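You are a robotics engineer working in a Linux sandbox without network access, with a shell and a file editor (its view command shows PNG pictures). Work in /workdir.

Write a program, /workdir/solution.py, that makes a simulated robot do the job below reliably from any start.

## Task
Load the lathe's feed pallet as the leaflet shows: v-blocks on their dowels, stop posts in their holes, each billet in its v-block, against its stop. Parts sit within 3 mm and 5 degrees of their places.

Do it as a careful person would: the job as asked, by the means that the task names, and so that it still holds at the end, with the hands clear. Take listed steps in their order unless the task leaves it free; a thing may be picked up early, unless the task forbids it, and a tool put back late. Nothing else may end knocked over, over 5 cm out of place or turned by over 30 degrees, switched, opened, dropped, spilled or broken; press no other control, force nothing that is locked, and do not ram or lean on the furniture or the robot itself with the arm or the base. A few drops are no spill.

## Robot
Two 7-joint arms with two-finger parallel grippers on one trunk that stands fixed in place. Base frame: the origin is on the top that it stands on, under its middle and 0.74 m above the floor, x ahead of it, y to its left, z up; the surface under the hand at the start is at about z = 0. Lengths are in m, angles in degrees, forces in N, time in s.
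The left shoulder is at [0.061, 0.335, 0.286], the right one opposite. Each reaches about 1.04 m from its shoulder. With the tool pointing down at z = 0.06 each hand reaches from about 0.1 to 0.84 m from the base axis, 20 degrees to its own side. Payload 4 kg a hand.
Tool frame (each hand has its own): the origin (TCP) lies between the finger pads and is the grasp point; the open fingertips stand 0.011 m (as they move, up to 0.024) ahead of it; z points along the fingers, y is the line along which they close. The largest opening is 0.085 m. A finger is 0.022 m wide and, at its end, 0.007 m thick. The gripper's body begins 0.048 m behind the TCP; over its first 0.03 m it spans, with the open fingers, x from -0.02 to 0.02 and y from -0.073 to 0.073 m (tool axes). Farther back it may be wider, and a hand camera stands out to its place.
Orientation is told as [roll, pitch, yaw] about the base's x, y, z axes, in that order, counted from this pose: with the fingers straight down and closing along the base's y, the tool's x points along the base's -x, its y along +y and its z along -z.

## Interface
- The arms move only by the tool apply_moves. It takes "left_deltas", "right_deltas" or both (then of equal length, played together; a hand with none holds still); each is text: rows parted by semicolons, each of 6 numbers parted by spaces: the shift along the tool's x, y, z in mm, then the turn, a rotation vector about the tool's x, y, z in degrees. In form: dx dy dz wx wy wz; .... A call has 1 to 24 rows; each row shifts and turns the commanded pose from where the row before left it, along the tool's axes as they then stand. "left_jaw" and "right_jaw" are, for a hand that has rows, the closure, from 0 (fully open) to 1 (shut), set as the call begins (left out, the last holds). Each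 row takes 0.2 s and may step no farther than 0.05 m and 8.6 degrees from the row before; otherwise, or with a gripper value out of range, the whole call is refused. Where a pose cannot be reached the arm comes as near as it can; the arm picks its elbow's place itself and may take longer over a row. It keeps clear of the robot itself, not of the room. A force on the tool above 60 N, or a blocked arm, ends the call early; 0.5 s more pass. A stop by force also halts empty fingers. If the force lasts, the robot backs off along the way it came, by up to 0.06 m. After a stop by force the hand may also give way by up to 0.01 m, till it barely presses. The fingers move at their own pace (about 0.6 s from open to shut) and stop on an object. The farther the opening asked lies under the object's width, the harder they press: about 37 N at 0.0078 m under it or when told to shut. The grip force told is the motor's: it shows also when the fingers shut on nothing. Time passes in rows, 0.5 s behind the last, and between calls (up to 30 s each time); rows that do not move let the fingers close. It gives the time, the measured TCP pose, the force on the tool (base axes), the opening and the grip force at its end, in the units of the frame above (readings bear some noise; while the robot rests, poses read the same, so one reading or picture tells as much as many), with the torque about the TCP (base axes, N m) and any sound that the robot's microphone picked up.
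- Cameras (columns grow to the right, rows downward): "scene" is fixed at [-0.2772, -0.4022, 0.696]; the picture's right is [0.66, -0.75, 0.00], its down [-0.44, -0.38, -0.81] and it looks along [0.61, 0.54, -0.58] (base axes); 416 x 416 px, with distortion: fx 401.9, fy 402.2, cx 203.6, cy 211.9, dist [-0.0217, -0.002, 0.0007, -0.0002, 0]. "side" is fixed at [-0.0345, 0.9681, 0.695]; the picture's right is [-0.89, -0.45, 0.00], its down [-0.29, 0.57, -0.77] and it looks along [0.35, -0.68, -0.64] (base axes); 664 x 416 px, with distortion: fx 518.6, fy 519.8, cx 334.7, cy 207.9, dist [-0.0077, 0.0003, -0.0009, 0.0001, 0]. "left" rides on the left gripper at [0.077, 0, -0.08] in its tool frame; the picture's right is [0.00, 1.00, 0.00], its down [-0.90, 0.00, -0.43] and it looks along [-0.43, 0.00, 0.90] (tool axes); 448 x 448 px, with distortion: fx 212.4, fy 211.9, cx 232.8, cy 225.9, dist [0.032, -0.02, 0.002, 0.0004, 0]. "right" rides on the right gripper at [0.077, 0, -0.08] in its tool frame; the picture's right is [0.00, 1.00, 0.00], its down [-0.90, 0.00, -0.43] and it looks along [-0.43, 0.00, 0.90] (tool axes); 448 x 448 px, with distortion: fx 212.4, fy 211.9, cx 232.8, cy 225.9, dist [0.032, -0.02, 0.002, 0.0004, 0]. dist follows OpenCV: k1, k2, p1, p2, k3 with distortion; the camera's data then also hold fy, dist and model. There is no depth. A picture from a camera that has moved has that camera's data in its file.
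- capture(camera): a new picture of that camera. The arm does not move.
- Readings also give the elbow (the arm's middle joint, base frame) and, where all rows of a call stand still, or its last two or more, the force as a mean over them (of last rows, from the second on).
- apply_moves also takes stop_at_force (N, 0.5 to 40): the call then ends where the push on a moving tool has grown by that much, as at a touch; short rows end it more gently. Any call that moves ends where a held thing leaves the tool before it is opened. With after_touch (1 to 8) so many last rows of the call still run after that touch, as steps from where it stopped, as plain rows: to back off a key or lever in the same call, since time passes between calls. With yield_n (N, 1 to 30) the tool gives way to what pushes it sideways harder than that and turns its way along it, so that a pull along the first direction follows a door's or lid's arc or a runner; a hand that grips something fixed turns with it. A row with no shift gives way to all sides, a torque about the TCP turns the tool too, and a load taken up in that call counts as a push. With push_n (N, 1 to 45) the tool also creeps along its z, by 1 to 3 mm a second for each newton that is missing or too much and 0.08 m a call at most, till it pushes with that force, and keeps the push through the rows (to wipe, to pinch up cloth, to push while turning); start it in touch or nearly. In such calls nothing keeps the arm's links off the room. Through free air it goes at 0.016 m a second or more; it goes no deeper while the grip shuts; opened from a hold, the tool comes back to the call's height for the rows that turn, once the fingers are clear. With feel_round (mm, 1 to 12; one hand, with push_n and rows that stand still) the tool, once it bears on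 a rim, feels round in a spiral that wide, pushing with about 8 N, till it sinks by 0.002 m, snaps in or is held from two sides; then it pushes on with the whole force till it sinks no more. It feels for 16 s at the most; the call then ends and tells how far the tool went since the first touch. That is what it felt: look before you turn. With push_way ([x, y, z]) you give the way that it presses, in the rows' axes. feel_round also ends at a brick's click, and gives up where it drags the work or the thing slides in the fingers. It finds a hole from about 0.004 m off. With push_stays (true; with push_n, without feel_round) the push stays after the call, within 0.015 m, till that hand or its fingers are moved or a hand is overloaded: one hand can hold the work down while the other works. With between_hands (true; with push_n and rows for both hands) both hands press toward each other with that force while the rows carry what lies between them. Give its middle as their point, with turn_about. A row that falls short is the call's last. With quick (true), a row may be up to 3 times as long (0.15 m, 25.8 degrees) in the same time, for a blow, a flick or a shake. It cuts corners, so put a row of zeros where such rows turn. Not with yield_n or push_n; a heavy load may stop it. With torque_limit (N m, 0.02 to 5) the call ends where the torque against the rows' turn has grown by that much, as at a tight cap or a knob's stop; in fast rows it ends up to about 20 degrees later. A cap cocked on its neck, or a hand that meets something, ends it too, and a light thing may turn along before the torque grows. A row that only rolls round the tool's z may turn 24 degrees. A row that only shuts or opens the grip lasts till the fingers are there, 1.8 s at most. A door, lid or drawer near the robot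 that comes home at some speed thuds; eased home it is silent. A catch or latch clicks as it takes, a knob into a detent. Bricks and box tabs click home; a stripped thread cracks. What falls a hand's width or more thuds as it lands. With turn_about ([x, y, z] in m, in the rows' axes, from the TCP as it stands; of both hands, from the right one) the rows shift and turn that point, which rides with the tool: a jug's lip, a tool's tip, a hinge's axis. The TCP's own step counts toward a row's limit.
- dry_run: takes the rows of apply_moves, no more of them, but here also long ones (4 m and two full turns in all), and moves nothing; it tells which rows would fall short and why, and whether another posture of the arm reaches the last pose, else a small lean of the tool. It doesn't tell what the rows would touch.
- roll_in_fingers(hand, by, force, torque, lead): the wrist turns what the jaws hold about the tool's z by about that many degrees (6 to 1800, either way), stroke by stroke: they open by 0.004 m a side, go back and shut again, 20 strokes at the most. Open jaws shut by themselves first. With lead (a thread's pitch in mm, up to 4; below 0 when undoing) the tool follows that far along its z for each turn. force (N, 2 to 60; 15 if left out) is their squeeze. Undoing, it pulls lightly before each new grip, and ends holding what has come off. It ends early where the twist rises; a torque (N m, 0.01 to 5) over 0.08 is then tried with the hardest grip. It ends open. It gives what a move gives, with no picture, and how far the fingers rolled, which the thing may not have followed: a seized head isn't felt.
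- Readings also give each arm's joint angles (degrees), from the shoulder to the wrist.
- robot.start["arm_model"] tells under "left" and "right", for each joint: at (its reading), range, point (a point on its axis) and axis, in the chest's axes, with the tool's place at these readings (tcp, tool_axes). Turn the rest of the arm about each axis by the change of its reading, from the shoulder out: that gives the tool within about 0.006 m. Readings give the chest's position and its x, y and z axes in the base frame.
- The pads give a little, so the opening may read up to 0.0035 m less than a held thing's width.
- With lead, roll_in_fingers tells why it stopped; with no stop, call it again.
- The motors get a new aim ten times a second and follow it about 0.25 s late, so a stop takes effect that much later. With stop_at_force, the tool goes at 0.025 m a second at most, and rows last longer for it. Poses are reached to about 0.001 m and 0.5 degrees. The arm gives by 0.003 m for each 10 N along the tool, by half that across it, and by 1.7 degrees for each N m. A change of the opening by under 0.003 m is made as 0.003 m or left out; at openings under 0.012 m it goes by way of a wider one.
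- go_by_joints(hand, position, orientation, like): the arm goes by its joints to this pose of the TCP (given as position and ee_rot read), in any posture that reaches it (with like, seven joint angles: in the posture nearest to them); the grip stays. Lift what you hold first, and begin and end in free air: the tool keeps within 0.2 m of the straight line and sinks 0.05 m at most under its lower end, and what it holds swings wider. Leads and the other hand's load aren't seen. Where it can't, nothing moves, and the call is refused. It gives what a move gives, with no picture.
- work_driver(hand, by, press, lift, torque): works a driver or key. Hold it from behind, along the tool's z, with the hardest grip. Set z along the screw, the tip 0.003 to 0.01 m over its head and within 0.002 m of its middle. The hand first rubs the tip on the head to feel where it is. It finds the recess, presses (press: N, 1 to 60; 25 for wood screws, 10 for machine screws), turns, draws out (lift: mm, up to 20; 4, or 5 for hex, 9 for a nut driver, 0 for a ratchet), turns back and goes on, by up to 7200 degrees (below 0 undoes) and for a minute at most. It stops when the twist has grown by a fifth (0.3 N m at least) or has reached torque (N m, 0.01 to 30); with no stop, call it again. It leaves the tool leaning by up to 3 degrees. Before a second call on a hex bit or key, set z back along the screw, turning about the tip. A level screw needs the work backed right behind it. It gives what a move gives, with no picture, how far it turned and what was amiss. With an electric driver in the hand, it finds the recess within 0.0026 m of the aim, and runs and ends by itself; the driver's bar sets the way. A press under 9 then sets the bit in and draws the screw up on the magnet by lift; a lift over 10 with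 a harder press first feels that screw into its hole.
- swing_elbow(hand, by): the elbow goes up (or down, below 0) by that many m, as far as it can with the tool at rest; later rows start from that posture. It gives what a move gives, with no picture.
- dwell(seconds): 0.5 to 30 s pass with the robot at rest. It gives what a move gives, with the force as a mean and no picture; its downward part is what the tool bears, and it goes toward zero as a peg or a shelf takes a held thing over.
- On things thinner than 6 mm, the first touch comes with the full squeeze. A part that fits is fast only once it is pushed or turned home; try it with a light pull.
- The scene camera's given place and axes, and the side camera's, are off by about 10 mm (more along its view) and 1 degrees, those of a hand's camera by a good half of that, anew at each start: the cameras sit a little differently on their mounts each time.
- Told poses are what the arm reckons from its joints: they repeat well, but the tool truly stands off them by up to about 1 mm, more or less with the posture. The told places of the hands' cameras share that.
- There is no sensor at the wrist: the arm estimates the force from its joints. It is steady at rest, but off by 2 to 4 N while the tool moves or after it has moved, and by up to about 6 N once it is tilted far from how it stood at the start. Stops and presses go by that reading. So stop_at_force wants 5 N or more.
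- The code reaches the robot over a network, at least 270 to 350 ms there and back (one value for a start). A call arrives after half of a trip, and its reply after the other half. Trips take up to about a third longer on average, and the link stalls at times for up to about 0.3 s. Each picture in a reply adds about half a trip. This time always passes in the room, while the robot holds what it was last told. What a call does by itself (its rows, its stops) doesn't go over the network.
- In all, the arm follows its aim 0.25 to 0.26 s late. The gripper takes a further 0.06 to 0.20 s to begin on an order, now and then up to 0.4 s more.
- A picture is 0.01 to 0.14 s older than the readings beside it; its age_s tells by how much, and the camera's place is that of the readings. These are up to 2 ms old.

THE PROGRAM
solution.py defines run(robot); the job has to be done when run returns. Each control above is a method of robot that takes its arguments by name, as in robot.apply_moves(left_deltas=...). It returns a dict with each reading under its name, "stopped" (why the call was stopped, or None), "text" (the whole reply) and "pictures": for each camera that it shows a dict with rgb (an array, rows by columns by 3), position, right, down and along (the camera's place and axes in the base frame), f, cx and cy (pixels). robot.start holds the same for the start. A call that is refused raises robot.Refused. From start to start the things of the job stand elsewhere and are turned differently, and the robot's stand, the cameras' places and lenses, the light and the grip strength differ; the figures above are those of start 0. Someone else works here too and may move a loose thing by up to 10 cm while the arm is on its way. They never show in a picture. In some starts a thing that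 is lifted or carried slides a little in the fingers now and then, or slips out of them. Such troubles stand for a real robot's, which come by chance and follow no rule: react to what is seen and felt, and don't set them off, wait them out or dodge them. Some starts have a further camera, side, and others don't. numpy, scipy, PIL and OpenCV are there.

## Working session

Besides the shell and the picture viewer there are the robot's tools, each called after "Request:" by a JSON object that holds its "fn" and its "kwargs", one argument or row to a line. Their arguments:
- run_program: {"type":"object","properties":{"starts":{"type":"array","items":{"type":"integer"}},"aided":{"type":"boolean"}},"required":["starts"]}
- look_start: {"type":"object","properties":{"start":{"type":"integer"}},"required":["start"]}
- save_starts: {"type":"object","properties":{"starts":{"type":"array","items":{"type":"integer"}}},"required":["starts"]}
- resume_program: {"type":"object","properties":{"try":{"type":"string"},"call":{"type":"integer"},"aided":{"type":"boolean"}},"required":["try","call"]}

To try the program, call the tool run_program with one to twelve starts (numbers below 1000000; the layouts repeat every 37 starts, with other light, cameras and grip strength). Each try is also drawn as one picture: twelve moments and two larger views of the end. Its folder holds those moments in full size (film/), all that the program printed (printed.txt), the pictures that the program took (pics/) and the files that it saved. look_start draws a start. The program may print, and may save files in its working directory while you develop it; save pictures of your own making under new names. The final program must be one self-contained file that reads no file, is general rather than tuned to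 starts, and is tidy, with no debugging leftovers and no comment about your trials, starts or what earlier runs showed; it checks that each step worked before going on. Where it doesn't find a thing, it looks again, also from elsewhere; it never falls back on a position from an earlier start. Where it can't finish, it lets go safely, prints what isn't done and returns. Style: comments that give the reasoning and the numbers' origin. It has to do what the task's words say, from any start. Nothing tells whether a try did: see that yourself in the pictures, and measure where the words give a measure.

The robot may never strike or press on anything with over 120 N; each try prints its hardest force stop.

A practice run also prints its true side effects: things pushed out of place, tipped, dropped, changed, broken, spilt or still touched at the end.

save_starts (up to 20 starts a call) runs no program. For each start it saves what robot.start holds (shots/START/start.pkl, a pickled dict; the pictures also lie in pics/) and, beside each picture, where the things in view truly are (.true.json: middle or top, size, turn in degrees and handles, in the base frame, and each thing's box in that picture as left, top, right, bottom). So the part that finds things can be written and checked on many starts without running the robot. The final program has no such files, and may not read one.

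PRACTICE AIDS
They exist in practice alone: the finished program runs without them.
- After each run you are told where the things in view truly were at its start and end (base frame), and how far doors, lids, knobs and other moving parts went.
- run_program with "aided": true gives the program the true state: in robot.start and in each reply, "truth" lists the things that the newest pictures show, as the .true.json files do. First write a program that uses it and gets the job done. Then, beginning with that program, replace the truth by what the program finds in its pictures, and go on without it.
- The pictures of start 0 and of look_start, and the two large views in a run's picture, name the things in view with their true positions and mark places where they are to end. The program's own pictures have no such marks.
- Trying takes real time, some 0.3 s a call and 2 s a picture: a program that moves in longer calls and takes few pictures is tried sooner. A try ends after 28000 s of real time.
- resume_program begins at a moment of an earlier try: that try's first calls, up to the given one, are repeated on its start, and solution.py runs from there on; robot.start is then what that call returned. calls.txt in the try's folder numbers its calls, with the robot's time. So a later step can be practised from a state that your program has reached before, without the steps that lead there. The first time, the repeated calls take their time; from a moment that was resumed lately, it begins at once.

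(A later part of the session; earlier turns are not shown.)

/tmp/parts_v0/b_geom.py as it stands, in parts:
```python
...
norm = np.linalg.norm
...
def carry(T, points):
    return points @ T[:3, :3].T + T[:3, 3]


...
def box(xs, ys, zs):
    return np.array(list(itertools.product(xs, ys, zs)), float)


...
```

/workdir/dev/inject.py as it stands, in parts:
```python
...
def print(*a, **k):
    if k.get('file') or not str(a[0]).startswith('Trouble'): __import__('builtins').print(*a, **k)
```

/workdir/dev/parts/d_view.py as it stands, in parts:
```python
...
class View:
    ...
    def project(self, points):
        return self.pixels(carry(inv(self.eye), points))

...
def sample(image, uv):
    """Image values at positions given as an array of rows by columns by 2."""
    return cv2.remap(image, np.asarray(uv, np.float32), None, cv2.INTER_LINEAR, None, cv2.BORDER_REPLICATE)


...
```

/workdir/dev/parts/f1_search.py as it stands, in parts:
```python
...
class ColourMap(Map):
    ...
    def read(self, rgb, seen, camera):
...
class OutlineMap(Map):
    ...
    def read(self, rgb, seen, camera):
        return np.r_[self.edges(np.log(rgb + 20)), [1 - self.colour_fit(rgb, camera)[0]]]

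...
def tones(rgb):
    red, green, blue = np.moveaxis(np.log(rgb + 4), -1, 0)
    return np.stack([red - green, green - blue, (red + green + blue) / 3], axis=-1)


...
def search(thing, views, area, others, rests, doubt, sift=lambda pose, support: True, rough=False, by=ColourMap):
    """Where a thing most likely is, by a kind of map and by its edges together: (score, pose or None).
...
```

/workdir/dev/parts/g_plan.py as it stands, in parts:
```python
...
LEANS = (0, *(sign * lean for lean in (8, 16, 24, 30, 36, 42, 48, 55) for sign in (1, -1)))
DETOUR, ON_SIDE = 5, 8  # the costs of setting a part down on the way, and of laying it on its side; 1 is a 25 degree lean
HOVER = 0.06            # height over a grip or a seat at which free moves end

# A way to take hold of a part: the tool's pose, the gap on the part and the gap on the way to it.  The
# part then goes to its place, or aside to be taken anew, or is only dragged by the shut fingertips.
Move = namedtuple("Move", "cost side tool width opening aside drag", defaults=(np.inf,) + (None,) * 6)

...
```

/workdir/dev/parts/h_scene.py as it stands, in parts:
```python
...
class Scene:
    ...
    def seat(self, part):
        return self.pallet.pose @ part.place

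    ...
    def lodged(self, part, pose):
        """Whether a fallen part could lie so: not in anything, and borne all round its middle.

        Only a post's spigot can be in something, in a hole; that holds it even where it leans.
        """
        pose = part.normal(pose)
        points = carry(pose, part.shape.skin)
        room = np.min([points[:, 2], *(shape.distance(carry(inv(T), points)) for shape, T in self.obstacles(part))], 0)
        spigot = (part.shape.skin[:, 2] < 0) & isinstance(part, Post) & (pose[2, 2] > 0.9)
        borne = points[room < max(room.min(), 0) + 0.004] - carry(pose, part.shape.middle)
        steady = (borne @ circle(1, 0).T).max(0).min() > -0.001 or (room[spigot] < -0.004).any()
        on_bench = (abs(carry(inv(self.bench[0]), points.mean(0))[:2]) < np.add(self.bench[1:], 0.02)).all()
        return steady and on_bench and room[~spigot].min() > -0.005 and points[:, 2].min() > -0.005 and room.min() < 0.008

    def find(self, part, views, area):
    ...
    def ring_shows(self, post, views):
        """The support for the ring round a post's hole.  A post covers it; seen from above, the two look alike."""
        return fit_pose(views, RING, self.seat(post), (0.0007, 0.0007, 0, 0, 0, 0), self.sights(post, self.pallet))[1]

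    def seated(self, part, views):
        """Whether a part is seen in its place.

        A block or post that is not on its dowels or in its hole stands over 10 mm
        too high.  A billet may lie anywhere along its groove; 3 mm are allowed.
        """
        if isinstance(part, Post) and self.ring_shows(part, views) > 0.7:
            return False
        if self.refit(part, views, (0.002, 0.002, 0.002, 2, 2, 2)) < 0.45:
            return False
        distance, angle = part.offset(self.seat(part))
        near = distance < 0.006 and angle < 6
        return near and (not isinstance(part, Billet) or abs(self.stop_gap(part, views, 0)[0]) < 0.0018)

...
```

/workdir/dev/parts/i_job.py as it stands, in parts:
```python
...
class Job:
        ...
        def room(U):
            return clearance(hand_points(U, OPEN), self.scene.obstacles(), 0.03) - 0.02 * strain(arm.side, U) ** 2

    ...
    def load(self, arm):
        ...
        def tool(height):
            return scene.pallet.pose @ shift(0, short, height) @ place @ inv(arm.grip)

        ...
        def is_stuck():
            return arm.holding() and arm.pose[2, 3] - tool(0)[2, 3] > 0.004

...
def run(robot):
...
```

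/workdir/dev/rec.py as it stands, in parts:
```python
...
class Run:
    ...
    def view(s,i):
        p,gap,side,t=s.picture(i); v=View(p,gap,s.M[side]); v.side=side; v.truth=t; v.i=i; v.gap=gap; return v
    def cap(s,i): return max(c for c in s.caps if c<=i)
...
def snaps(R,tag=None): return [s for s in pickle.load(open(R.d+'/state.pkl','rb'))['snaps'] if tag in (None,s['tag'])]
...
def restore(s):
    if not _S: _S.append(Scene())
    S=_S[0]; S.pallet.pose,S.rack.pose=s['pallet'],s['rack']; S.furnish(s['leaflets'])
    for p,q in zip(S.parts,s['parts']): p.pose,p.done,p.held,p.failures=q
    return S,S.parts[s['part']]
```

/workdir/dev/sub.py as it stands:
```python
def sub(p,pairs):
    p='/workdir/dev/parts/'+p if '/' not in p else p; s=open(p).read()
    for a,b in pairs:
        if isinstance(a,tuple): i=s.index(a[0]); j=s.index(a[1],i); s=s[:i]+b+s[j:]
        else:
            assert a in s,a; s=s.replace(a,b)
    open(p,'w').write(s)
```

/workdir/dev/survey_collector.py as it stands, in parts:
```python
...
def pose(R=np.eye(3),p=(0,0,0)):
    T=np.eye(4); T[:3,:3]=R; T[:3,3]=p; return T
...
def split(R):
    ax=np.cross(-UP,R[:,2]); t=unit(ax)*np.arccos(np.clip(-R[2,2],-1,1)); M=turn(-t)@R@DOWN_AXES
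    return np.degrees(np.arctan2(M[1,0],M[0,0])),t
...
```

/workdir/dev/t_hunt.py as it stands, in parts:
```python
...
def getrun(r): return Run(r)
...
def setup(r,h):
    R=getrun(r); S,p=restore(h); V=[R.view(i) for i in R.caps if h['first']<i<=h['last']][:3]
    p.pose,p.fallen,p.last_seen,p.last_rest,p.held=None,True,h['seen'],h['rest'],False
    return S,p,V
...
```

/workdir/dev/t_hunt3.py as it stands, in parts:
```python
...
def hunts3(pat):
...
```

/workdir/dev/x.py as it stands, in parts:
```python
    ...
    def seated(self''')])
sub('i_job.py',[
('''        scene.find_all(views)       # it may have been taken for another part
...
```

```bash
cd /workdir; cat dev/rec.py; cat dev/stub.py; cat dev/t_hunt.py; cat dev/t_insp2.py
```

```text
exec(open('/workdir/dev/lib.py').read())
np.set_printoptions(suppress=True,precision=2,linewidth=160)
class Run:
    def __init__(s,run):
        s.d=glob.glob(f'/workdir/runs/{run}')[0]; s.C=pickle.load(open(s.d+'/calls.pkl','rb'))
        s.caps=[i+1 for i,c in enumerate(s.C) if c[0]=='capture']
        fs=sorted((f for f in glob.glob(s.d+'/pics/*.png') if '/000_' not in f),key=lambda f:int(f.split('/')[-1].split('_')[0]))
        s.file=dict(zip(s.caps,fs)); s.M={h:Camera() for h in('left','right')}
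        st=pickle.load(open(s.d+'/state.pkl','rb')); s.M['right'].mount,s.M['left'].mount=st['mounts'][0],st['mounts'][-1]
        s.log=open(s.d+'/log.txt').read().split('\n')
        for h in s.M: s.M[h].bench=bench_tones([v for v in map(s.view,s.caps[:8]) if v.side==h])
    def picture(s,i):
        n,k,r=s.C[i-1]; side=k['camera']; p=dict(r['pictures'][side]); p['rgb']=cv2.imread(s.file[i])[...,::-1]
        gap=next((c[2][side+'_finger_gap'] for c in s.C[i-2::-1] if side+'_finger_gap' in c[2]),.085)
        return p,gap,side,r.get('truth')
    def view(s,i):
        p,gap,side,t=s.picture(i); v=View(p,gap,s.M[side]); v.side=side; v.truth=t; v.i=i; v.gap=gap; return v
    def cap(s,i): return max(c for c in s.caps if c<=i)
    def show(s,idx,cols=4,sc=1): mont([s.file[s.cap(i)] for i in idx],cols,sc,labels=idx)
def near(v,name,pt=None):
    ts=[t for t in v.truth if name in t['name']]
    pt=carry(v.hand,np.array([0,0,.03])) if pt is None else pt
    return min(ts,key=lambda t:norm(np.array(t['centre'])-pt))
def cpose(t,shape):
    T=tpose(t); return shift(np.array(t['centre'])-carry(T,shape.middle))@T
def scene_of(R):
    """Scene as begin() would have it, from the recorded views."""
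    f=R.d+'/scene.pkl'; S=Scene()
    if not glob.glob(f):
        n=int([l for l in R.log if ' mount ' in l][-1].split()[0])
        V=[R.view(i) for i in R.caps if i<=n]
        assert S.find_fixtures(V[:8])
        S.pallet.pose=max((fit_pose(V[8:],S.pallet.shape,S.pallet.pose@turn(a*Z),(.005,.005,.001,0,0,1)) for a in (0,180)),key=lambda r:r[1])[0]
        S.refine_fixtures(V)
        for p in S.missing(): S.find(p,V,S.bench)
        pickle.dump((S.pallet.pose,S.rack.pose,[T for s,T in S.fixtures if s is LEAFLET],[p.pose for p in S.parts]),open(f,'wb'))
    S.pallet.pose,S.rack.pose,L,P=pickle.load(open(f,'rb')); S.furnish(L)
    for p,T in zip(S.parts,P): p.pose=T
    return S
class Fake:
    def __init__(s,R,i):
        s.start={}
        for c in R.C[:i]: s.start.update(c[2])
def arm_at(R,i,side):
    a=Arm(Fake(R,i),side); a.camera=R.M[side]; return a
def snaps(R,tag=None): return [s for s in pickle.load(open(R.d+'/state.pkl','rb'))['snaps'] if tag in (None,s['tag'])]
_S=[]
def restore(s):
    if not _S: _S.append(Scene())
    S=_S[0]; S.pallet.pose,S.rack.pose=s['pallet'],s['rack']; S.furnish(s['leaflets'])
    for p,q in zip(S.parts,s['parts']): p.pose,p.done,p.held,p.failures=q
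    return S,S.parts[s['part']]


# ---- DEV OVERLAY
import pickle, traceback, sys, time as _time
class Rec:
    def __init__(s, r):
        s.r = r; s.start = r.start; s.Refused = r.Refused; s.calls = []; s.truth = r.start.get('truth'); s.time = 0; s.known = {}
    def __getattr__(s, n):
        def f(**k):
            rep = getattr(s.r, n)(**k)
            s.calls.append((n, k, {a: ({c: {x: y for x, y in p.items() if x != 'rgb'} for c, p in b.items()} if a == 'pictures' and b else b) for a, b in rep.items()}))
            if rep.get('truth'): s.truth = rep['truth']
            s.time = rep.get('time', s.time)
            if rep.get('stopped') and 'as much as was asked' not in rep['stopped']: say('STOP', rep['stopped'][:300])
            snd = [l for l in (rep.get('text') or '').split('\n') if 'sound' in l.lower() or 'heard' in l.lower()]
            if snd: say('SOUND', snd[0][:150])
            return rep
        return f
def f3(v, k=1000): return '(' + ' '.join('%.1f' % (x * k) for x in v) + ')'
def say(*a): print('%d %.0fs' % (len(REC.calls), REC.time), *a, file=LOGF, flush=True)
def terr(th, pose):
    ts = [t for t in REC.truth or [] if th.name[:6] in t['name']]
    if pose is None or not ts: return ''
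    c = carry(pose, th.shape.middle); t = min(ts, key=lambda t: norm(np.array(t['centre']) - c))
    return 'err' + f3(c - np.array(t['centre'])) + ' tilt %s' % t.get('tilt')
def hook(cls, name, after=None, before=None):
    old = getattr(cls, name)
    def new(self, *a, **k):
        st = before(self, *a, **k) if before else None
        r = old(self, *a, **k)
        if after: after(self, r, st, *a, **k)
        return r
    setattr(cls, name, new)
_fp = fit_pose; LAST = []
def fit_pose(*a, **k):
    r = _fp(*a, **k); LAST.append(r); del LAST[:-4]; return r
_fm = fit_mount
def fit_mount(*a, **k):
    r = _fm(*a, **k); say('mount %.2f' % r[2], f3(twist(inv(CAMERA) @ r[0])[:3])); STATE['mounts'].append(r[0]); return r
_se = search
def search(th, *a, **k):
    r = _se(th, *a, **k); say('search', th.name, '%.2f' % r[0], 'None' if r[1] is None else f3(carry(r[1], th.shape.middle)) + ' up' + f3(r[1][2, :3], 1), terr(th, r[1])); return r
def moved(th, a, b): return 'moved' + f3(carry(b, th.shape.middle) - carry(a, th.shape.middle)) + '%.1fdeg' % apart(a, b)[1]
hook(Scene, 'refit', lambda s, r, st, p, *a: say('refit', p.name, '%.2f' % r, moved(p, st, LAST[-1][0]), terr(p, LAST[-1][0])), lambda s, p, *a: p.pose)
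hook(Scene, 'check_pallet', lambda s, r, st, *a: say('pallet %.2f' % LAST[-1][1], moved(s.pallet, st, LAST[-1][0]), terr(s.pallet, s.pallet.pose)), lambda s, *a: s.pallet.pose)
hook(Job, 'measure_load', lambda s, r, st, arm, v: say('inhand', arm.load.name, '%.2f/%.2f' % (LAST[-2][1], LAST[-1][1]), moved(arm.load, st, arm.grip), terr(arm.load, v.hand @ arm.grip), 'gap %.1f' % (arm.gap * 1e3)), lambda s, arm, v: arm.grip)
hook(Job, 'plan', lambda s, r, st, p, *a: say('plan', p.name, '%.2f' % r[0], *((r[1], to_polar(r[1], r[2]).round(2).tolist(), r[3:]) if r[0] < np.inf else ())))
hook(Scene, 'seated', lambda s, r, st, p, v: say('SEATED' if r else 'NOT SEATED', p.name, '%.1fmm %.1fdeg' % (p.offset(s.seat(p))[0] * 1e3, p.offset(s.seat(p))[1])))
hook(Scene, 'stop_gap', lambda s, r, st, p, v, g: say('stopgap', p.name, 'guess %.1f seen %.1f sup %.2f' % (g * 1e3, r[0] * 1e3, r[1]), terr(p, LAST[-1][0])))
hook(Scene, 'check', lambda s, r, st, p, v: r or say('GONE', p.name))
hook(Arm, 'feel_in', lambda s, r, st: say('FEEL', f3(s.pose[:3, 3] - st[:3, 3]), REC.calls[-1][2]['text'][:0], s.stopped), lambda s: s.pose)
def _true(s, r, st, arm, v):
    ts = [t for t in REC.truth or [] if arm.load.name[:6] in t['name']]
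    if ts:
        c = carry(v.hand @ arm.grip0, arm.load.shape.middle); t = min(ts, key=lambda t: norm(t['centre'] - c)); d = t['centre'] - c
        if norm(d) > .002: say('TRUESLIDE', arm.load.name, 'world', f3(d), 'tool', f3(d @ v.hand[:3, :3]), 'tilt', t['tilt'], 'foot/top', t['foot_top_z'])
hook(Job, 'measure_load', _true)
hook(Job, 'take', lambda s, r, st, *a: setattr(s.working, 'grip0', s.working.grip.copy()))
hook(Arm, 'fingers', lambda s, r, st, g: g == 0 and say('shut gap %.1f' % (s.gap * 1e3), 'F', f3(REC.calls[-1][2][s.side + '_ft_force'], 1), REC.calls[-1][2].get(s.side + '_grasp_force')))
def _line(s, r, st, goal, *a, **k):
    if k.get('stop_at_force'): say('guarded', 'free' if r else 'touch', 'off', f3(s.pose[:3, 3] - goal[:3, 3]), '%.1fdeg' % apart(s.pose, goal)[1], 'F', f3(REC.calls[-1][2][s.side + '_ft_force'], 1))
hook(Arm, 'line', _line)
hook(Job, 'inspect', None, lambda s: say('INSPECT'))
hook(Job, 'hunt', None, lambda s, p: say('HUNT', p.name))
hook(Job, 'drag', None, lambda s, p, w: say('DRAG', p.name, f3(w)))
hook(Job, 'set_aside', None, lambda s, a: say('ASIDE', a.load.name))
_ti = Trouble.__init__
def _trouble(s, *a): Exception.__init__(s, *a); say('TROUBLE', *a)
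Trouble.__init__ = _trouble
def snap(job, tag, part):
    S = job.scene
    STATE['snaps'].append(dict(call=len(REC.calls), tag=tag, part=S.parts.index(part), pallet=S.pallet.pose, rack=S.rack.pose, leaflets=[T for s, T in S.fixtures if s is LEAFLET],
        parts=[(p.pose, p.done, p.held, list(p.failures)) for p in S.parts], side=job.working.side, grip=job.working.grip, grip0=getattr(job.working, 'grip0', None), width=job.working.width))
_ji = Job.__init__
def _jinit(s, r): _ji(s, r); globals()['JOB'] = s
Job.__init__ = _jinit
hook(Job, 'measure_load', None, lambda s, arm, v: snap(s, 'inhand', arm.load))
hook(Job, 'plan', None, lambda s, p, *a: snap(s, 'plan', p))
hook(Job, 'hunt', None, lambda s, p: snap(s, 'hunt', p))
hook(Scene, 'seated', None, lambda s, p, v: snap(JOB, 'seated', p))
hook(Scene, 'refit', None, lambda s, p, *a: snap(JOB, 'refit', p))
_run = run; STATE = {'mounts': [], 'snaps': []}
def run(robot):
    global REC, LOGF
    REC = Rec(robot); LOGF = open('log.txt', 'w'); t0 = _time.process_time()
    try: _run(REC)
    except Exception: traceback.print_exc(file=sys.stdout); traceback.print_exc(file=LOGF)
    say('cpu %.0f' % (_time.process_time() - t0))
    pickle.dump(REC.calls, open('calls.pkl', 'wb')); pickle.dump(STATE, open('state.pkl', 'wb'))
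# scores Scene.find on the labelled hunts: python t_hunt.py 'glob' [indices]
import os; os.environ['OMP_NUM_THREADS']=os.environ['OPENBLAS_NUM_THREADS']='1'
exec(open('/workdir/dev/rec.py').read()); cv2.setNumThreads(1)
from functools import lru_cache
@lru_cache(None)
def getrun(r): return Run(r)
def hunts(pat='034_*'):
    H=[]
    for d in sorted(glob.glob('/workdir/runs/'+pat)):
        H+=[(d.split('/')[-1],h) for h in pickle.load(open(d+'/state.pkl','rb'))['hunts'] if h['seen'] is not None and h['pose'] is not None]
    return H
def setup(r,h):
    R=getrun(r); S,p=restore(h); V=[R.view(i) for i in R.caps if h['first']<i<=h['last']][:3]
    p.pose,p.fallen,p.last_seen,p.last_rest,p.held=None,True,h['seen'],h['rest'],False
    return S,p,V
def one(a):
    k,(r,h)=a; S,p,V=setup(r,h); t0=time.time(); ok=S.find(p,V,(shift(h['seen']*(1,1,0)),.22,.22)); T=h['pose']
    err=p.offset(T) if ok else None
    res='MISS' if not ok else 'ok' if err[0]<.004 and err[1]<10 else 'FLIP' if err[0]<.015 and err[1]>160 else 'WRONG'
    return res,k,r[-3:],p.name,h['truth']['centre'],h['truth']['tilt'],'true sup %.2f'%h['sup'],'dist %.0f'%(1e3*norm((h['truth']['centre']-h['seen'])[:2])),'' if not ok else 'found %s up %.2f err %.1f %.0f'%((carry(p.pose,p.shape.middle)*1e3).round(),p.pose[2,2],err[0]*1e3,err[1]),round(time.time()-t0),err
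if __name__=='__main__':
    from multiprocessing import Pool; import collections
    H=list(enumerate(hunts(sys.argv[1]))); H=[H[int(i)] for i in sys.argv[2:]] or H; C=collections.Counter(); ts=[]; E=[]
    with Pool(2) as P:
        for x in P.imap(one,H,2):
            C[x[0]]+=1; ts.append(x[-2]); E+=[x[-1]] if x[0]=='ok' else []
            if x[0]!='ok' or len(sys.argv)>2: print(*x[:-1],flush=True)
    print(dict(C),'time',np.percentile(ts,(50,100)),'err',np.percentile(np.array(E)*(1e3,1),(50,95),axis=0).T.tolist())
exec(open('/workdir/dev/rec.py').read())
for run in sorted(glob.glob('/workdir/runs/028_*')+glob.glob('/workdir/runs/032_*')):
    R=Run(run.split('/')[-1]); ins=[int(l.split()[0]) for l in R.log if l.endswith('INSPECT')]
    if not ins: continue
    sn=[s for s in snaps(R,'seated') if s['call']>ins[0]]
    calls=sorted({s['call'] for s in sn})[:2]
    for c in calls:
        caps=[i for i in R.caps if i<=c][-2:]; V=[R.view(i) for i in caps]
        s0=[s for s in sn if s['call']==c][0]
        S,_=restore(s0); st=(0,1) if c==calls[0] else (2,3,4)
        for k,p in enumerate(S.parts):
            if isinstance(p,Billet) and p.station in st:
                out=[]
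                for v in V:
                    S,_=restore(s0)
                    vis=v.sees(carry(p.pose,p.shape.probes),S.sights(p)).mean()
                    S.check_pallet(v); ok=S.seated(p,[v]); g,sup=S.stop_gap(p,[v],0)
                    d=carry(inv(S.seat(p)),v.eye[:3,3])
                    out.append('%5.1f sup %.2f vis %.2f eye(ax %4.0f side %4.0f up %3.0f) %s'%(g*1e3,sup,vis,d[2]*1e3,d[1]*1e3,-d[0]*1e3,'  ' if ok else 'NO'))
                print(run[-4:],p.name[:5],' | '.join(out),flush=True)
```

```bash
cd /workdir; ls runs | sed 's/_.*//' | sort | uniq -c; ls runs/035_start473 | head -30; cat dev/inject.py
```

```text
      1 002
      1 004
      1 005
      1 006
      2 007
     12 008
      1 009
      4 010
      8 011
      2 012
      1 013
      1 014
      1 015
      1 016
     12 017
     12 018
     12 019
     12 020
      4 021
      1 022
      4 023
      4 024
      4 025
     12 026
     12 027
     12 028
     12 029
      1 030
      1 031
      2 032
     12 033
      8 034
      8 035
calls.pkl
calls.txt
film
film.png
log.txt
pics
printed.txt
solution.py
state.pkl


# ---- PRACTICE HARNESS: lets go of parts on purpose, to exercise the recovery (aided runs only)
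RNG = np.random.default_rng(); DROPS = {}; DUE = [None]; STATE['hunts'] = []

_take = Job.take
def take(s, part, plan):
    n = DROPS.get(part.name, 0); DUE[0] = None
    if isinstance(part, KINDS) and n < len(CHANCE) and RNG.random() < CHANCE[n]:
        DUE[0] = int(RNG.choice([5, 6, 6])) if RNG.random() < .45 else int(RNG.integers(8, 18))
    return _take(s, part, plan)
Job.take = take
_follow = Arm.follow
def follow(s, poses, gap=None, **k):
    if not s.load or DUE[0] is None or k: return _follow(s, poses, gap, **k)
    if len(poses) <= DUE[0] and len(poses) >= 3:
        DUE[0] -= len(poses); return _follow(s, poses, gap)
    n = min(DUE[0], len(poses) - 1); DUE[0] = None; part = s.load
    if n: _follow(s, poses[:n], gap)
    _follow(s, poses[n:n + 2] + [poses[n:n + 2][-1]], min(OPEN, s.width + 0.005)); _follow(s, [s.aim] * 3, 0)
    DROPS[part.name] = DROPS.get(part.name, 0) + 1; part.tries = 0
    say('LETGO', part.name, f3(s.pose[:3, 3])); s.stopped = 'let go: the held thing left the tool'; s.aim = s.pose
    return False
Arm.follow = follow
def true_pose(job, part, views, first):
    S = job.scene; key = 'stop post' if isinstance(part, Post) else part.name
    known = [carry(p.pose, p.shape.middle) for p in S.parts if p is not part and p.pose is not None and type(p) is type(part)]
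    ts = [t for c in REC.calls[first:] for t in c[2].get('truth') or [] if t['name'] == key and all(norm(k - t['centre']) > .008 for k in known)]
    if not ts: return None, None, 0
    t = ts[-1]; best = (None, -1)
    for yaw in range(0, 360, 20) if t['tilt'] > 3 or isinstance(part, Block) else (0,):
        for R in [turn(yaw * Z) @ turn((90 - t['tilt'] if isinstance(part, Billet) and 0 else t['tilt']) * Y)] if isinstance(part, Post) else [turn(yaw * Z) @ turn(twist(r)[3:]) for r, _ in part.rests]:
            T = shift(np.array(t['centre']) - carry(R, part.shape.middle)) @ R
            near = best_views(views, part.shape, T, (), 3, 0)
            best = max(best, _fp(near, part.shape, T, (.0007, .0007, .0007, 2, 2, 8) if isinstance(part, Post) else (.0007, .0007, .0007, 9, 9, 8), S.sights(part)), key=lambda f: f[1])
    return t, part.normal(best[0]), best[1]
_look = Arm.look; VIEWS = []
def look(s): VIEWS.append(_look(s)); return VIEWS[-1]
Arm.look = look
_hunt = Job.hunt
def hunt(s, part):
    first, v0 = len(REC.calls), len(VIEWS); seen, rest = part.last_seen, part.last_rest; snap(s, 'hunt0', part); shot = STATE['snaps'][-1]
    try:
        if ORACLE and seen is not None:
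            part.fallen = True
            for spin in np.array([290, 180, 70]) + 15 * (part.tries % 3 - 1): s.look_at(seen * (1, 1, 0), 0.16, spin)
        else: _hunt(s, part)
    finally:
        t, T, sup = true_pose(s, part, VIEWS[v0:], first)
        STATE['hunts'].append(dict(shot, first=first, last=len(REC.calls), truth=t, pose=T, sup=sup, seen=seen, rest=rest, found=part.pose))
        say('TRUTH', part.name, t and (t['centre'], t['tilt'], t['yaw']), 'sup %.2f' % sup, 'found', None if part.pose is None or T is None else '%.1fmm %.0fdeg' % (part.offset(T)[0] * 1e3, part.offset(T)[1]))
    if ORACLE and seen is not None:
        if T is None: return _hunt(s, part)
        part.pose = T
Job.hunt = hunt
class Done(Exception): pass
_work = Job.work
def work(s):
    with suppress(Done): _work(s)
Job.work = work
_advance = Job.advance
def advance(s, parts):
    if parts[0].step > LAST_STEP: raise Done()
    return _advance(s, parts)
Job.advance = advance
def print(*a, **k):
    if k.get('file') or not str(a[0]).startswith('Trouble'): __import__('builtins').print(*a, **k)
```

```bash
cd /workdir; cat > dev/t_ring.py <<'E'
# ring support on recorded 'seated' snaps of posts, against truth where there is one
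import os; os.environ['OMP_NUM_THREADS']=os.environ['OPENBLAS_NUM_THREADS']='1'
exec(open('/workdir/dev/rec.py').read()); cv2.setNumThreads(1)
def one(run):
    out=[]
    try: R=Run(run.split('/')[-1]); sn=snaps(R,'seated')
    except Exception as e: return out
    for s in sn:
        S,p=restore(s)
        if not isinstance(p,Post) or p.pose is None: continue
        v=R.view(R.cap(s['call'])); seat=S.seat(p)
        r=S.ring_shows(p,[v]); c=carry(seat,p.shape.middle)
        ts=[t for t in (v.truth or []) if t['name']=='stop post']
        there=None if v.truth is None else bool(min([norm(t['centre']-c) for t in ts],default=1)<.005)
        line=[l for l in R.log if l.startswith('%d '%s['call']) and 'SEATED' in l and p.name in l]
        out.append((run[-12:],s['call'],p.name,round(float(r),2),there,line[0].split(' ',2)[2][:12] if line else ''))
    return out
if __name__=='__main__':
    from multiprocessing import Pool
    runs=sorted(sum([glob.glob('/workdir/runs/'+p) for p in sys.argv[1:]],[]))
    with Pool(2) as P: A=sum(P.map(one,runs,1),[])
    print(len(A)); 
    good=[a[3] for a in A if a[4] or (a[4] is None and a[5].startswith('SEATED'))]
    print('post there: pct',np.percentile(good,(50,90,99,100)))
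    for a in A:
        if a[4] is False or a[3]>.55 or a[5].startswith('NOT'): print(*a)
E
time timeout 560 python3 dev/t_ring.py '035_*' '034_*' '028_*' '032_*'
```

```text
216
post there: pct [0.31 0.48 0.57 0.6 ]
28_start1025 210 stop post 2 0.56 None SEATED stop 
28_start1025 229 stop post 3 0.57 None SEATED stop 
28_start1053 223 stop post 3 0.58 None SEATED stop 
32_start1040 221 stop post 3 0.6 True SEATED stop 
035_start452 436 stop post 4 0.94 False SEATED stop 
035_start473 420 stop post 1 0.09 False NOT SEATED s
035_start473 426 stop post 1 0.98 False SEATED stop 
real	0m7.011s
user	0m12.358s
sys	0m0.508s
```

```bash
cd /workdir; sed -i 's/self.ring_shows(part, views) > 0.7:/self.ring_shows(part, views) > 0.75:/' dev/parts/h_scene.py; cat > /tmp/m51.py <<'E'
exec(open('/workdir/dev/t_hunt3.py').read().split("_fp=fit_pose")[0])
H=hunts3('035_*'); r,h=H[51]; S,p,V=setup(r,h); R=getrun(r)
print(r,h['first'],h['last'],h['seen'],[v.i for v in V])
pt=np.array([.389,-.264,.008]); ims=[]
for v in V:
    uv=v.project(pt[None])[0].astype(int); print(uv, v.camera.bench)
    im=np.clip(v.rgb,0,255).astype(np.uint8); c=cv2.getRectSubPix(im,(140,140),tuple(map(float,uv))); ims.append(cv2.resize(c,(420,420),interpolation=cv2.INTER_CUBIC))
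    print((tones(sample(v.rgb,v.project(pt[None]+box([-.002,0,.002],[-.002,0,.002],[0]))[None]))[0]-v.camera.bench).round(2).T)
cv2.imwrite('/workdir/dev/a.png',np.hstack(ims)[...,::-1])
print([ (t['centre'],t['tilt'],t['yaw']) for t in V[0].truth if t['name']=='stop post'])
E
python3 /tmp/m51.py
```

```text
035_start473 395 401 [ 0.43 -0.27  0.07] [397, 399, 401]
[203 172] [0.   0.04 5.1 ]
[[ 0.    0.01  0.    0.    0.01  0.02  0.01 -0.    0.  ]
 [-0.   -0.01  0.   -0.01  0.01 -0.01 -0.    0.01 -0.  ]
 [-0.53 -0.43 -0.28 -0.5  -0.4  -0.28 -0.47 -0.38 -0.26]]
[224 225] [0.   0.04 5.1 ]
[[ 0.01 -0.   -0.    0.01 -0.   -0.    0.01 -0.   -0.  ]
 [-0.02 -0.03 -0.04 -0.01 -0.03 -0.04 -0.01 -0.03 -0.04]
 [ 0.24  0.44  0.45  0.24  0.44  0.46  0.24  0.45  0.45]]
[268 191] [0.   0.04 5.1 ]
[[ 0.   -0.01  0.   -0.   -0.01  0.01  0.01  0.    0.01]
 [-0.01 -0.   -0.01 -0.02 -0.01  0.   -0.01 -0.01 -0.01]
 [-0.25 -0.3  -0.31 -0.24 -0.31 -0.33 -0.26 -0.36 -0.33]]
[([0.359, 0.037, 0.039], 0, -122.0), ([0.34, 0.113, 0.039], 0, -32.0), ([0.445, 0.585, 0.008], 90, 46.0), ([0.342, 0.264, 0.039], 0, -1.0), ([0.389, -0.264, 0.008], 90, -93.0)]
```

View /workdir/dev/a.png

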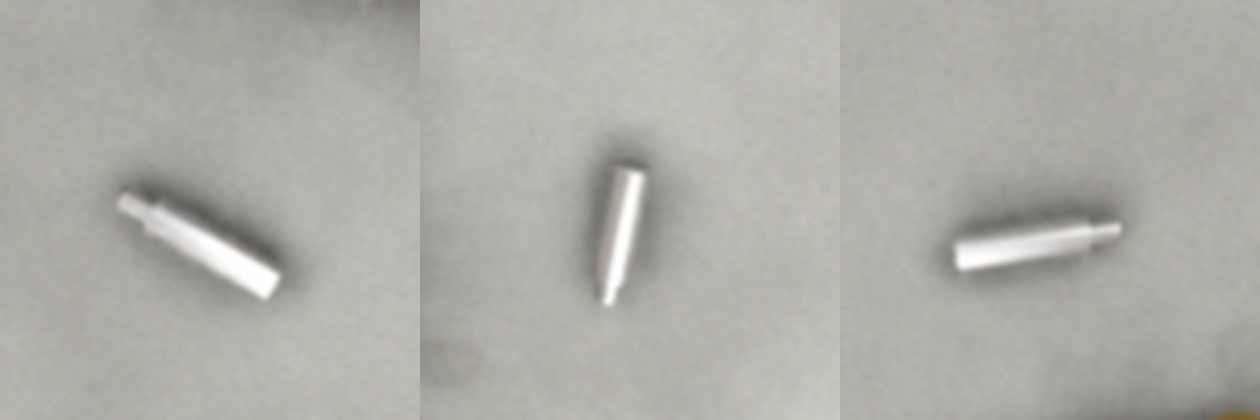

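```bash
cd /workdir; cat >> /tmp/m51.py <<'E'
for v in V: print(v.side,[ (t['centre'],t['tilt'],t['yaw']) for t in v.truth if t['name']=='stop post' and t['tilt']>45])
print([l for l in R.log if 'mount' in l]); print('\n'.join(l for l in R.log if l and l.split()[0].isdigit() and 385<int(l.split()[0])<412))
E
python3 /tmp/m51.py | tail -40
```

```text
035_start473 395 401 [ 0.43 -0.27  0.07] [397, 399, 401]
[203 172] [0.   0.04 5.1 ]
[[ 0.    0.01  0.    0.    0.01  0.02  0.01 -0.    0.  ]
 [-0.   -0.01  0.   -0.01  0.01 -0.01 -0.    0.01 -0.  ]
 [-0.53 -0.43 -0.28 -0.5  -0.4  -0.28 -0.47 -0.38 -0.26]]
[224 225] [0.   0.04 5.1 ]
[[ 0.01 -0.   -0.    0.01 -0.   -0.    0.01 -0.   -0.  ]
 [-0.02 -0.03 -0.04 -0.01 -0.03 -0.04 -0.01 -0.03 -0.04]
 [ 0.24  0.44  0.45  0.24  0.44  0.46  0.24  0.45  0.45]]
[268 191] [0.   0.04 5.1 ]
[[ 0.   -0.01  0.   -0.   -0.01  0.01  0.01  0.    0.01]
 [-0.01 -0.   -0.01 -0.02 -0.01  0.   -0.01 -0.01 -0.01]
 [-0.25 -0.3  -0.31 -0.24 -0.31 -0.33 -0.26 -0.36 -0.33]]
[([0.359, 0.037, 0.039], 0, -122.0), ([0.34, 0.113, 0.039], 0, -32.0), ([0.445, 0.585, 0.008], 90, 46.0), ([0.342, 0.264, 0.039], 0, -1.0), ([0.389, -0.264, 0.008], 90, -93.0)]
right [([0.445, 0.585, 0.008], 90, 46.0), ([0.389, -0.264, 0.008], 90, -93.0)]
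right [([0.445, 0.585, 0.008], 90, 46.0), ([0.389, -0.264, 0.008], 90, -93.0)]
right [([0.445, 0.585, 0.008], 90, 46.0), ([0.389, -0.264, 0.008], 90, -93.0)]
['40 77s mount 0.47 (-0.8 7.8 -1.4)', '40 77s mount 0.24 (3.9 -3.9 -9.7)', '44 92s mount 0.88 (4.1 -2.7 -6.4)', '54 123s mount 0.89 (-4.6 5.7 -8.3)']
386 1046s refit stop post 1 0.50 moved(0.7 3.0 0.1)0.2deg err(0.4 1.2 -0.3) tilt 90
386 1046s plan stop post 1 8.54 right [0.66, 5.37, 0.03, 4.4, 35.73, 172.97] (0.016, np.float64(0.032), None, None)
389 1054s guarded free off (-0.5 0.6 -1.0) 0.1deg F (0.5 -0.1 3.9)
390 1056s shut gap 16.0 F (1.2 -0.4 3.7) 41.2
394 1063s LETGO stop post 1 (454.5 -270.3 88.9)
394 1063s TROUBLE the right hand was let go: the held thing left the tool
395 1065s HUNT stop post 1
401 1080s search stop post 1 0.27 (389.0 -261.3 6.3) up(-1.0 0.0 -0.0) err(0.0 2.7 -1.7) tilt 90
401 1080s refit stop post 1 0.61 moved(0.0 -0.1 -1.4)0.4deg err(0.1 2.6 -1.4) tilt 90
401 1080s TRUTH stop post 1 ([0.389, -0.264, 0.008], 90, -93.0) sup 0.58 found 0.8mm 0deg
401 1080s plan stop post 1 8.33 right [0.57, 6.37, 0.03, 5.67, 41.61, 172.24] (0.016, np.float64(0.032), None, None)
403 1096s search copper billet 0.22 None 
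403 1096s search copper billet 0.13 None 
405 1099s refit stop post 1 0.59 moved(0.5 -1.9 -0.4)0.8deg err(0.6 0.7 -0.4) tilt 90
405 1099s plan stop post 1 8.12 right [0.57, 5.98, 0.03, 5.74, 41.61, 172.14] (0.016, np.float64(0.032), None, None)
407 1106s guarded free off (0.2 0.0 -0.6) 0.4deg F (-1.4 -2.0 3.9)
408 1108s shut gap 16.0 F (-1.1 -2.2 3.8) 40.3
```

```bash
cd /workdir; python3 - <<'E'
s=open('dev/rec.py').read()
s=s.replace("""        s.log=open(s.d+'/log.txt').read().split('\\n')
""","""        s.log=open(s.d+'/log.txt').read().split('\\n')
        sup=[float(l.split()[3]) for l in s.log if ' mount ' in l]
        s.M['right'].mount=next((m for m,q in zip(st['mounts'],sup) if q>.67),st['mounts'][0])
""")
open('dev/rec.py','w').write(s)
E
(time python3 dev/t_hunt3.py '035_*' > /tmp/h35.txt 2>&1; time python3 dev/t_hunt3.py '034_*' > /tmp/h34.txt 2>&1) 2>&1 | grep real; cat /tmp/h35.txt /tmp/h34.txt
```

```text
Still running in the background as job /tmp/bash_jobs.1000/d6b97e012753 (pid 13254).
```

```bash
cd /workdir; cat /tmp/h35.txt /tmp/h34.txt; grep -h -A0 'guarded touch' runs/028_*/log.txt runs/032_*/log.txt runs/035_*/log.txt | python3 -c "
import sys,re,numpy as np
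z=np.array([float(re.search(r'off \((\S+) (\S+) (\S+)\)',l).group(3)) for l in sys.stdin]); print(len(z),np.histogram(z-5,[-10,-3,-2,-1,0,1,2,2.5,3,4,6,10,30]))"
```

```text
Counter({'ok': 46, 'none': 8, 'OFF': 2, 'MISS': 1, 'FALSE': 1}) time [14.83 18.33]
OFF 5 445 stop post 5 [([0.351, -0.078, 0.033], 0)] found [346. -78.  33.] up 1.00 best true 0.25
MISS 12 447 stop post 1 [([0.006, 0.052, 0.008], 90)]  best true 0.00
FALSE 15 447 stop post 1 [] found [409. -88.  26.] up 0.03 best true 0.00
OFF 45 473 stop post 1 [([0.439, 0.2, 0.008], 90)] found [441. 201.  13.] up -0.11 best true 0.15
true [0.15 0.15 0.17 0.17 0.19 0.2  0.2  0.2  0.21 0.22 0.22 0.23 0.23 0.23]
false [(15, 0.17, [406.0, -89.0, 27.0]), (30, 0.13, [465.0, 185.0, 38.0]), (36, 0.14, [306.0, 39.0, 35.0])]
Counter({'ok': 69, 'OFF': 6, 'none': 1, 'MISS': 1}) time [13.66 20.56]
OFF 11 375 stop post 1 [([0.286, 0.007, 0.014], 101)] found [286.   7.   8.] up 0.00 best true 0.21
OFF 12 375 stop post 1 [([0.286, 0.007, 0.014], 101)] found [285.   5.   8.] up 0.00 best true 0.22
OFF 39 396 stop post 4 [([0.389, 0.095, 0.008], 90)] found [394.  94.   8.] up 0.00 best true 0.13
MISS 52 410 stop post 1 [([0.464, 0.122, 0.044], 20)]  best true 0.09
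OFF 55 410 stop post 3 [([0.254, 0.013, 0.008], 90)] found [254.  19.   8.] up 0.00 best true 0.21
OFF 67 417 stop post 4 [([0.391, 0.034, 0.008], 90)] found [394.  34.  13.] up 0.04 best true 0.17
OFF 75 424 stop post 4 [([0.49, 0.198, 0.008], 90)] found [485. 199.  14.] up -0.05 best true 0.25
true [0.09 0.09 0.13 0.15 0.17 0.18 0.18 0.19 0.2  0.21 0.21 0.21 0.21 0.21]
false [(1, 0.19, [520.0, -15.0, 47.0]), (40, 0.15, [277.0, -34.0, 48.0]), (44, 0.13, [317.0, 293.0, 27.0])]Traceback (most recent call last):
  File "<string>", line 3, in <module>
    z=np.array([float(re.search(r'off \((\S+) (\S+) (\S+)\)',l).group(3)) for l in sys.stdin]); print(len(z),np.histogram(z-5,[-10,-3,-2,-1,0,1,2,2.5,3,4,6,10,30]))
                      ^^^^^^^^^^^^^^^^^^^^^^^^^^^^^^^^^^^^^^^^^^^^^^^
AttributeError: 'NoneType' object has no attribute 'group'
```

```bash
cd /workdir; cat runs/028_*/log.txt runs/032_*/log.txt runs/035_*/log.txt | grep 'guarded touch off'  | python3 -c "
import sys,re,numpy as np
z=np.array([float(re.search(r'off \((\S+) (\S+) (\S+)\)',l).group(3)) for l in sys.stdin]); print(len(z),np.histogram(z-5,[-10,-3,-2,-1,0,1,2,2.5,3,4,6,10,30]))"; sed -n 1,40p dev/t_begin.py; cat dev/sub.py
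```

```text
313 (array([  0,   5,  57, 160,  34,   5,   1,   0,   1,   1,  18,  31]), array([-10. ,  -3. ,  -2. ,  -1. ,   0. ,   1. ,   2. ,   2.5,   3. ,
         4. ,   6. ,  10. ,  30. ]))
exec(open('/workdir/dev/t_cand.py').read().split("def one(run)")[0])
_s=search; LOG=[]
def search(*a,**k):
    r=_s(*a,**k); LOG.append(r[0]); return r
def one(run):
    P=Pics(run); S=Scene(); LOG.clear(); ok=S.find_fixtures([P.view(i) for i in range(8)]); msg=[]; sc=list(LOG)
    if not ok: return run,'NO FIXTURES',None
    for th in (S.pallet,S.rack):
        t=true_xy(run,th.name)
        if t is not None and norm(th.pose[:2,3]-t)>.02: msg.append('%s off %.0f'%(th.name,1e3*norm(th.pose[:2,3]-t)))
    if not os.path.exists(f'/workdir/dev/cache/{run}.pkl'): return run,'fixtures only '+' '.join(msg),None
    rough=S.pallet.pose; S,V,P=calibrated(run); d=apart(rough,S.pallet.pose)[1]
    if d>2.5: msg.append('pallet yaw %.1f'%d)
    vs=V[-4:]; wrong=[]
    if 0:
        wrong=[fit_mount(vs,S.pallet.shape,S.pallet.pose@T)[2] for T in (np.eye(4),turn(180*Z),shift(PITCH*X),shift(-PITCH*X),turn(7*Z),shift(.02*Y))]
    S.find_all(V)
    for p in S.parts:
        if isinstance(p,Post): continue
        t=true_xy(run,p.name)
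        if p.pose is None: msg.append('missing '+p.name)
        elif t is not None and norm(carry(p.pose,p.shape.middle)[:2]-t)>.012: msg.append('%s off %.0f'%(p.name,1e3*norm(carry(p.pose,p.shape.middle)[:2]-t)))
    return run,' '.join(msg),(sc,wrong)
if __name__=='__main__':
    from multiprocessing import Pool
    R=runs() if len(sys.argv)<2 else sys.argv[1:]; A=[];W=[]
    with Pool(2) as p:
        for r,m,x in p.imap(one,R):
            if m: print(r,m,flush=True)
            if x: A.append(x[0]); W+=[x[1]] if x[1] else []
    print('done',len(R))
def sub(p,pairs):
    p='/workdir/dev/parts/'+p if '/' not in p else p; s=open(p).read()
    for a,b in pairs:
        if isinstance(a,tuple): i=s.index(a[0]); j=s.index(a[1],i); s=s[:i]+b+s[j:]
        else:
            assert a in s,a; s=s.replace(a,b)
    open(p,'w').write(s)
```

```bash
cd /workdir; python3 - <<'E'
exec(open('dev/sub.py').read())
sub('i_job.py',[("arm.pose[2, 3] - tool(0)[2, 3] > 0.004","arm.pose[2, 3] - tool(0)[2, 3] > 0.003")])
sub('g_plan.py',[("DETOUR, ON_SIDE = 5, 8  # the costs of setting a part down on the way, and of laying it on its side; 1 is a 25 degree lean\nHOVER = 0.06            # height over a grip or a seat at which free moves end\n",
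"HOVER = 0.06            # height over a grip or a seat at which free moves end\n# Costs are counted so that a lean of 25 degrees is 1.\nDETOUR = 5              # the cost of setting a part down on the way\nON_SIDE = 8             # and of laying it on its side there\n")])
sub('h_scene.py',[("""        return steady and on_bench and room[~spigot].min() > -0.005 and points[:, 2].min() > -0.005 and room.min() < 0.008
""","""        sunk = min(room[~spigot].min(), points[:, 2].min()) < -0.005
        return steady and on_bench and not sunk and room.min() < 0.008
""")])
E
dev/build.sh final; awk 'length>120{print FILENAME": "FNR}' solution.py; python3 -m pyflakes solution.py 2>&1 | head; time python3 dev/t_begin.py $(ls runs | grep ^033_ | head -6)
```

```text
2002 solution.py
python3.13: No module named pyflakes
done 6
real	0m37.632s
user	1m12.428s
sys	0m0.402s
```

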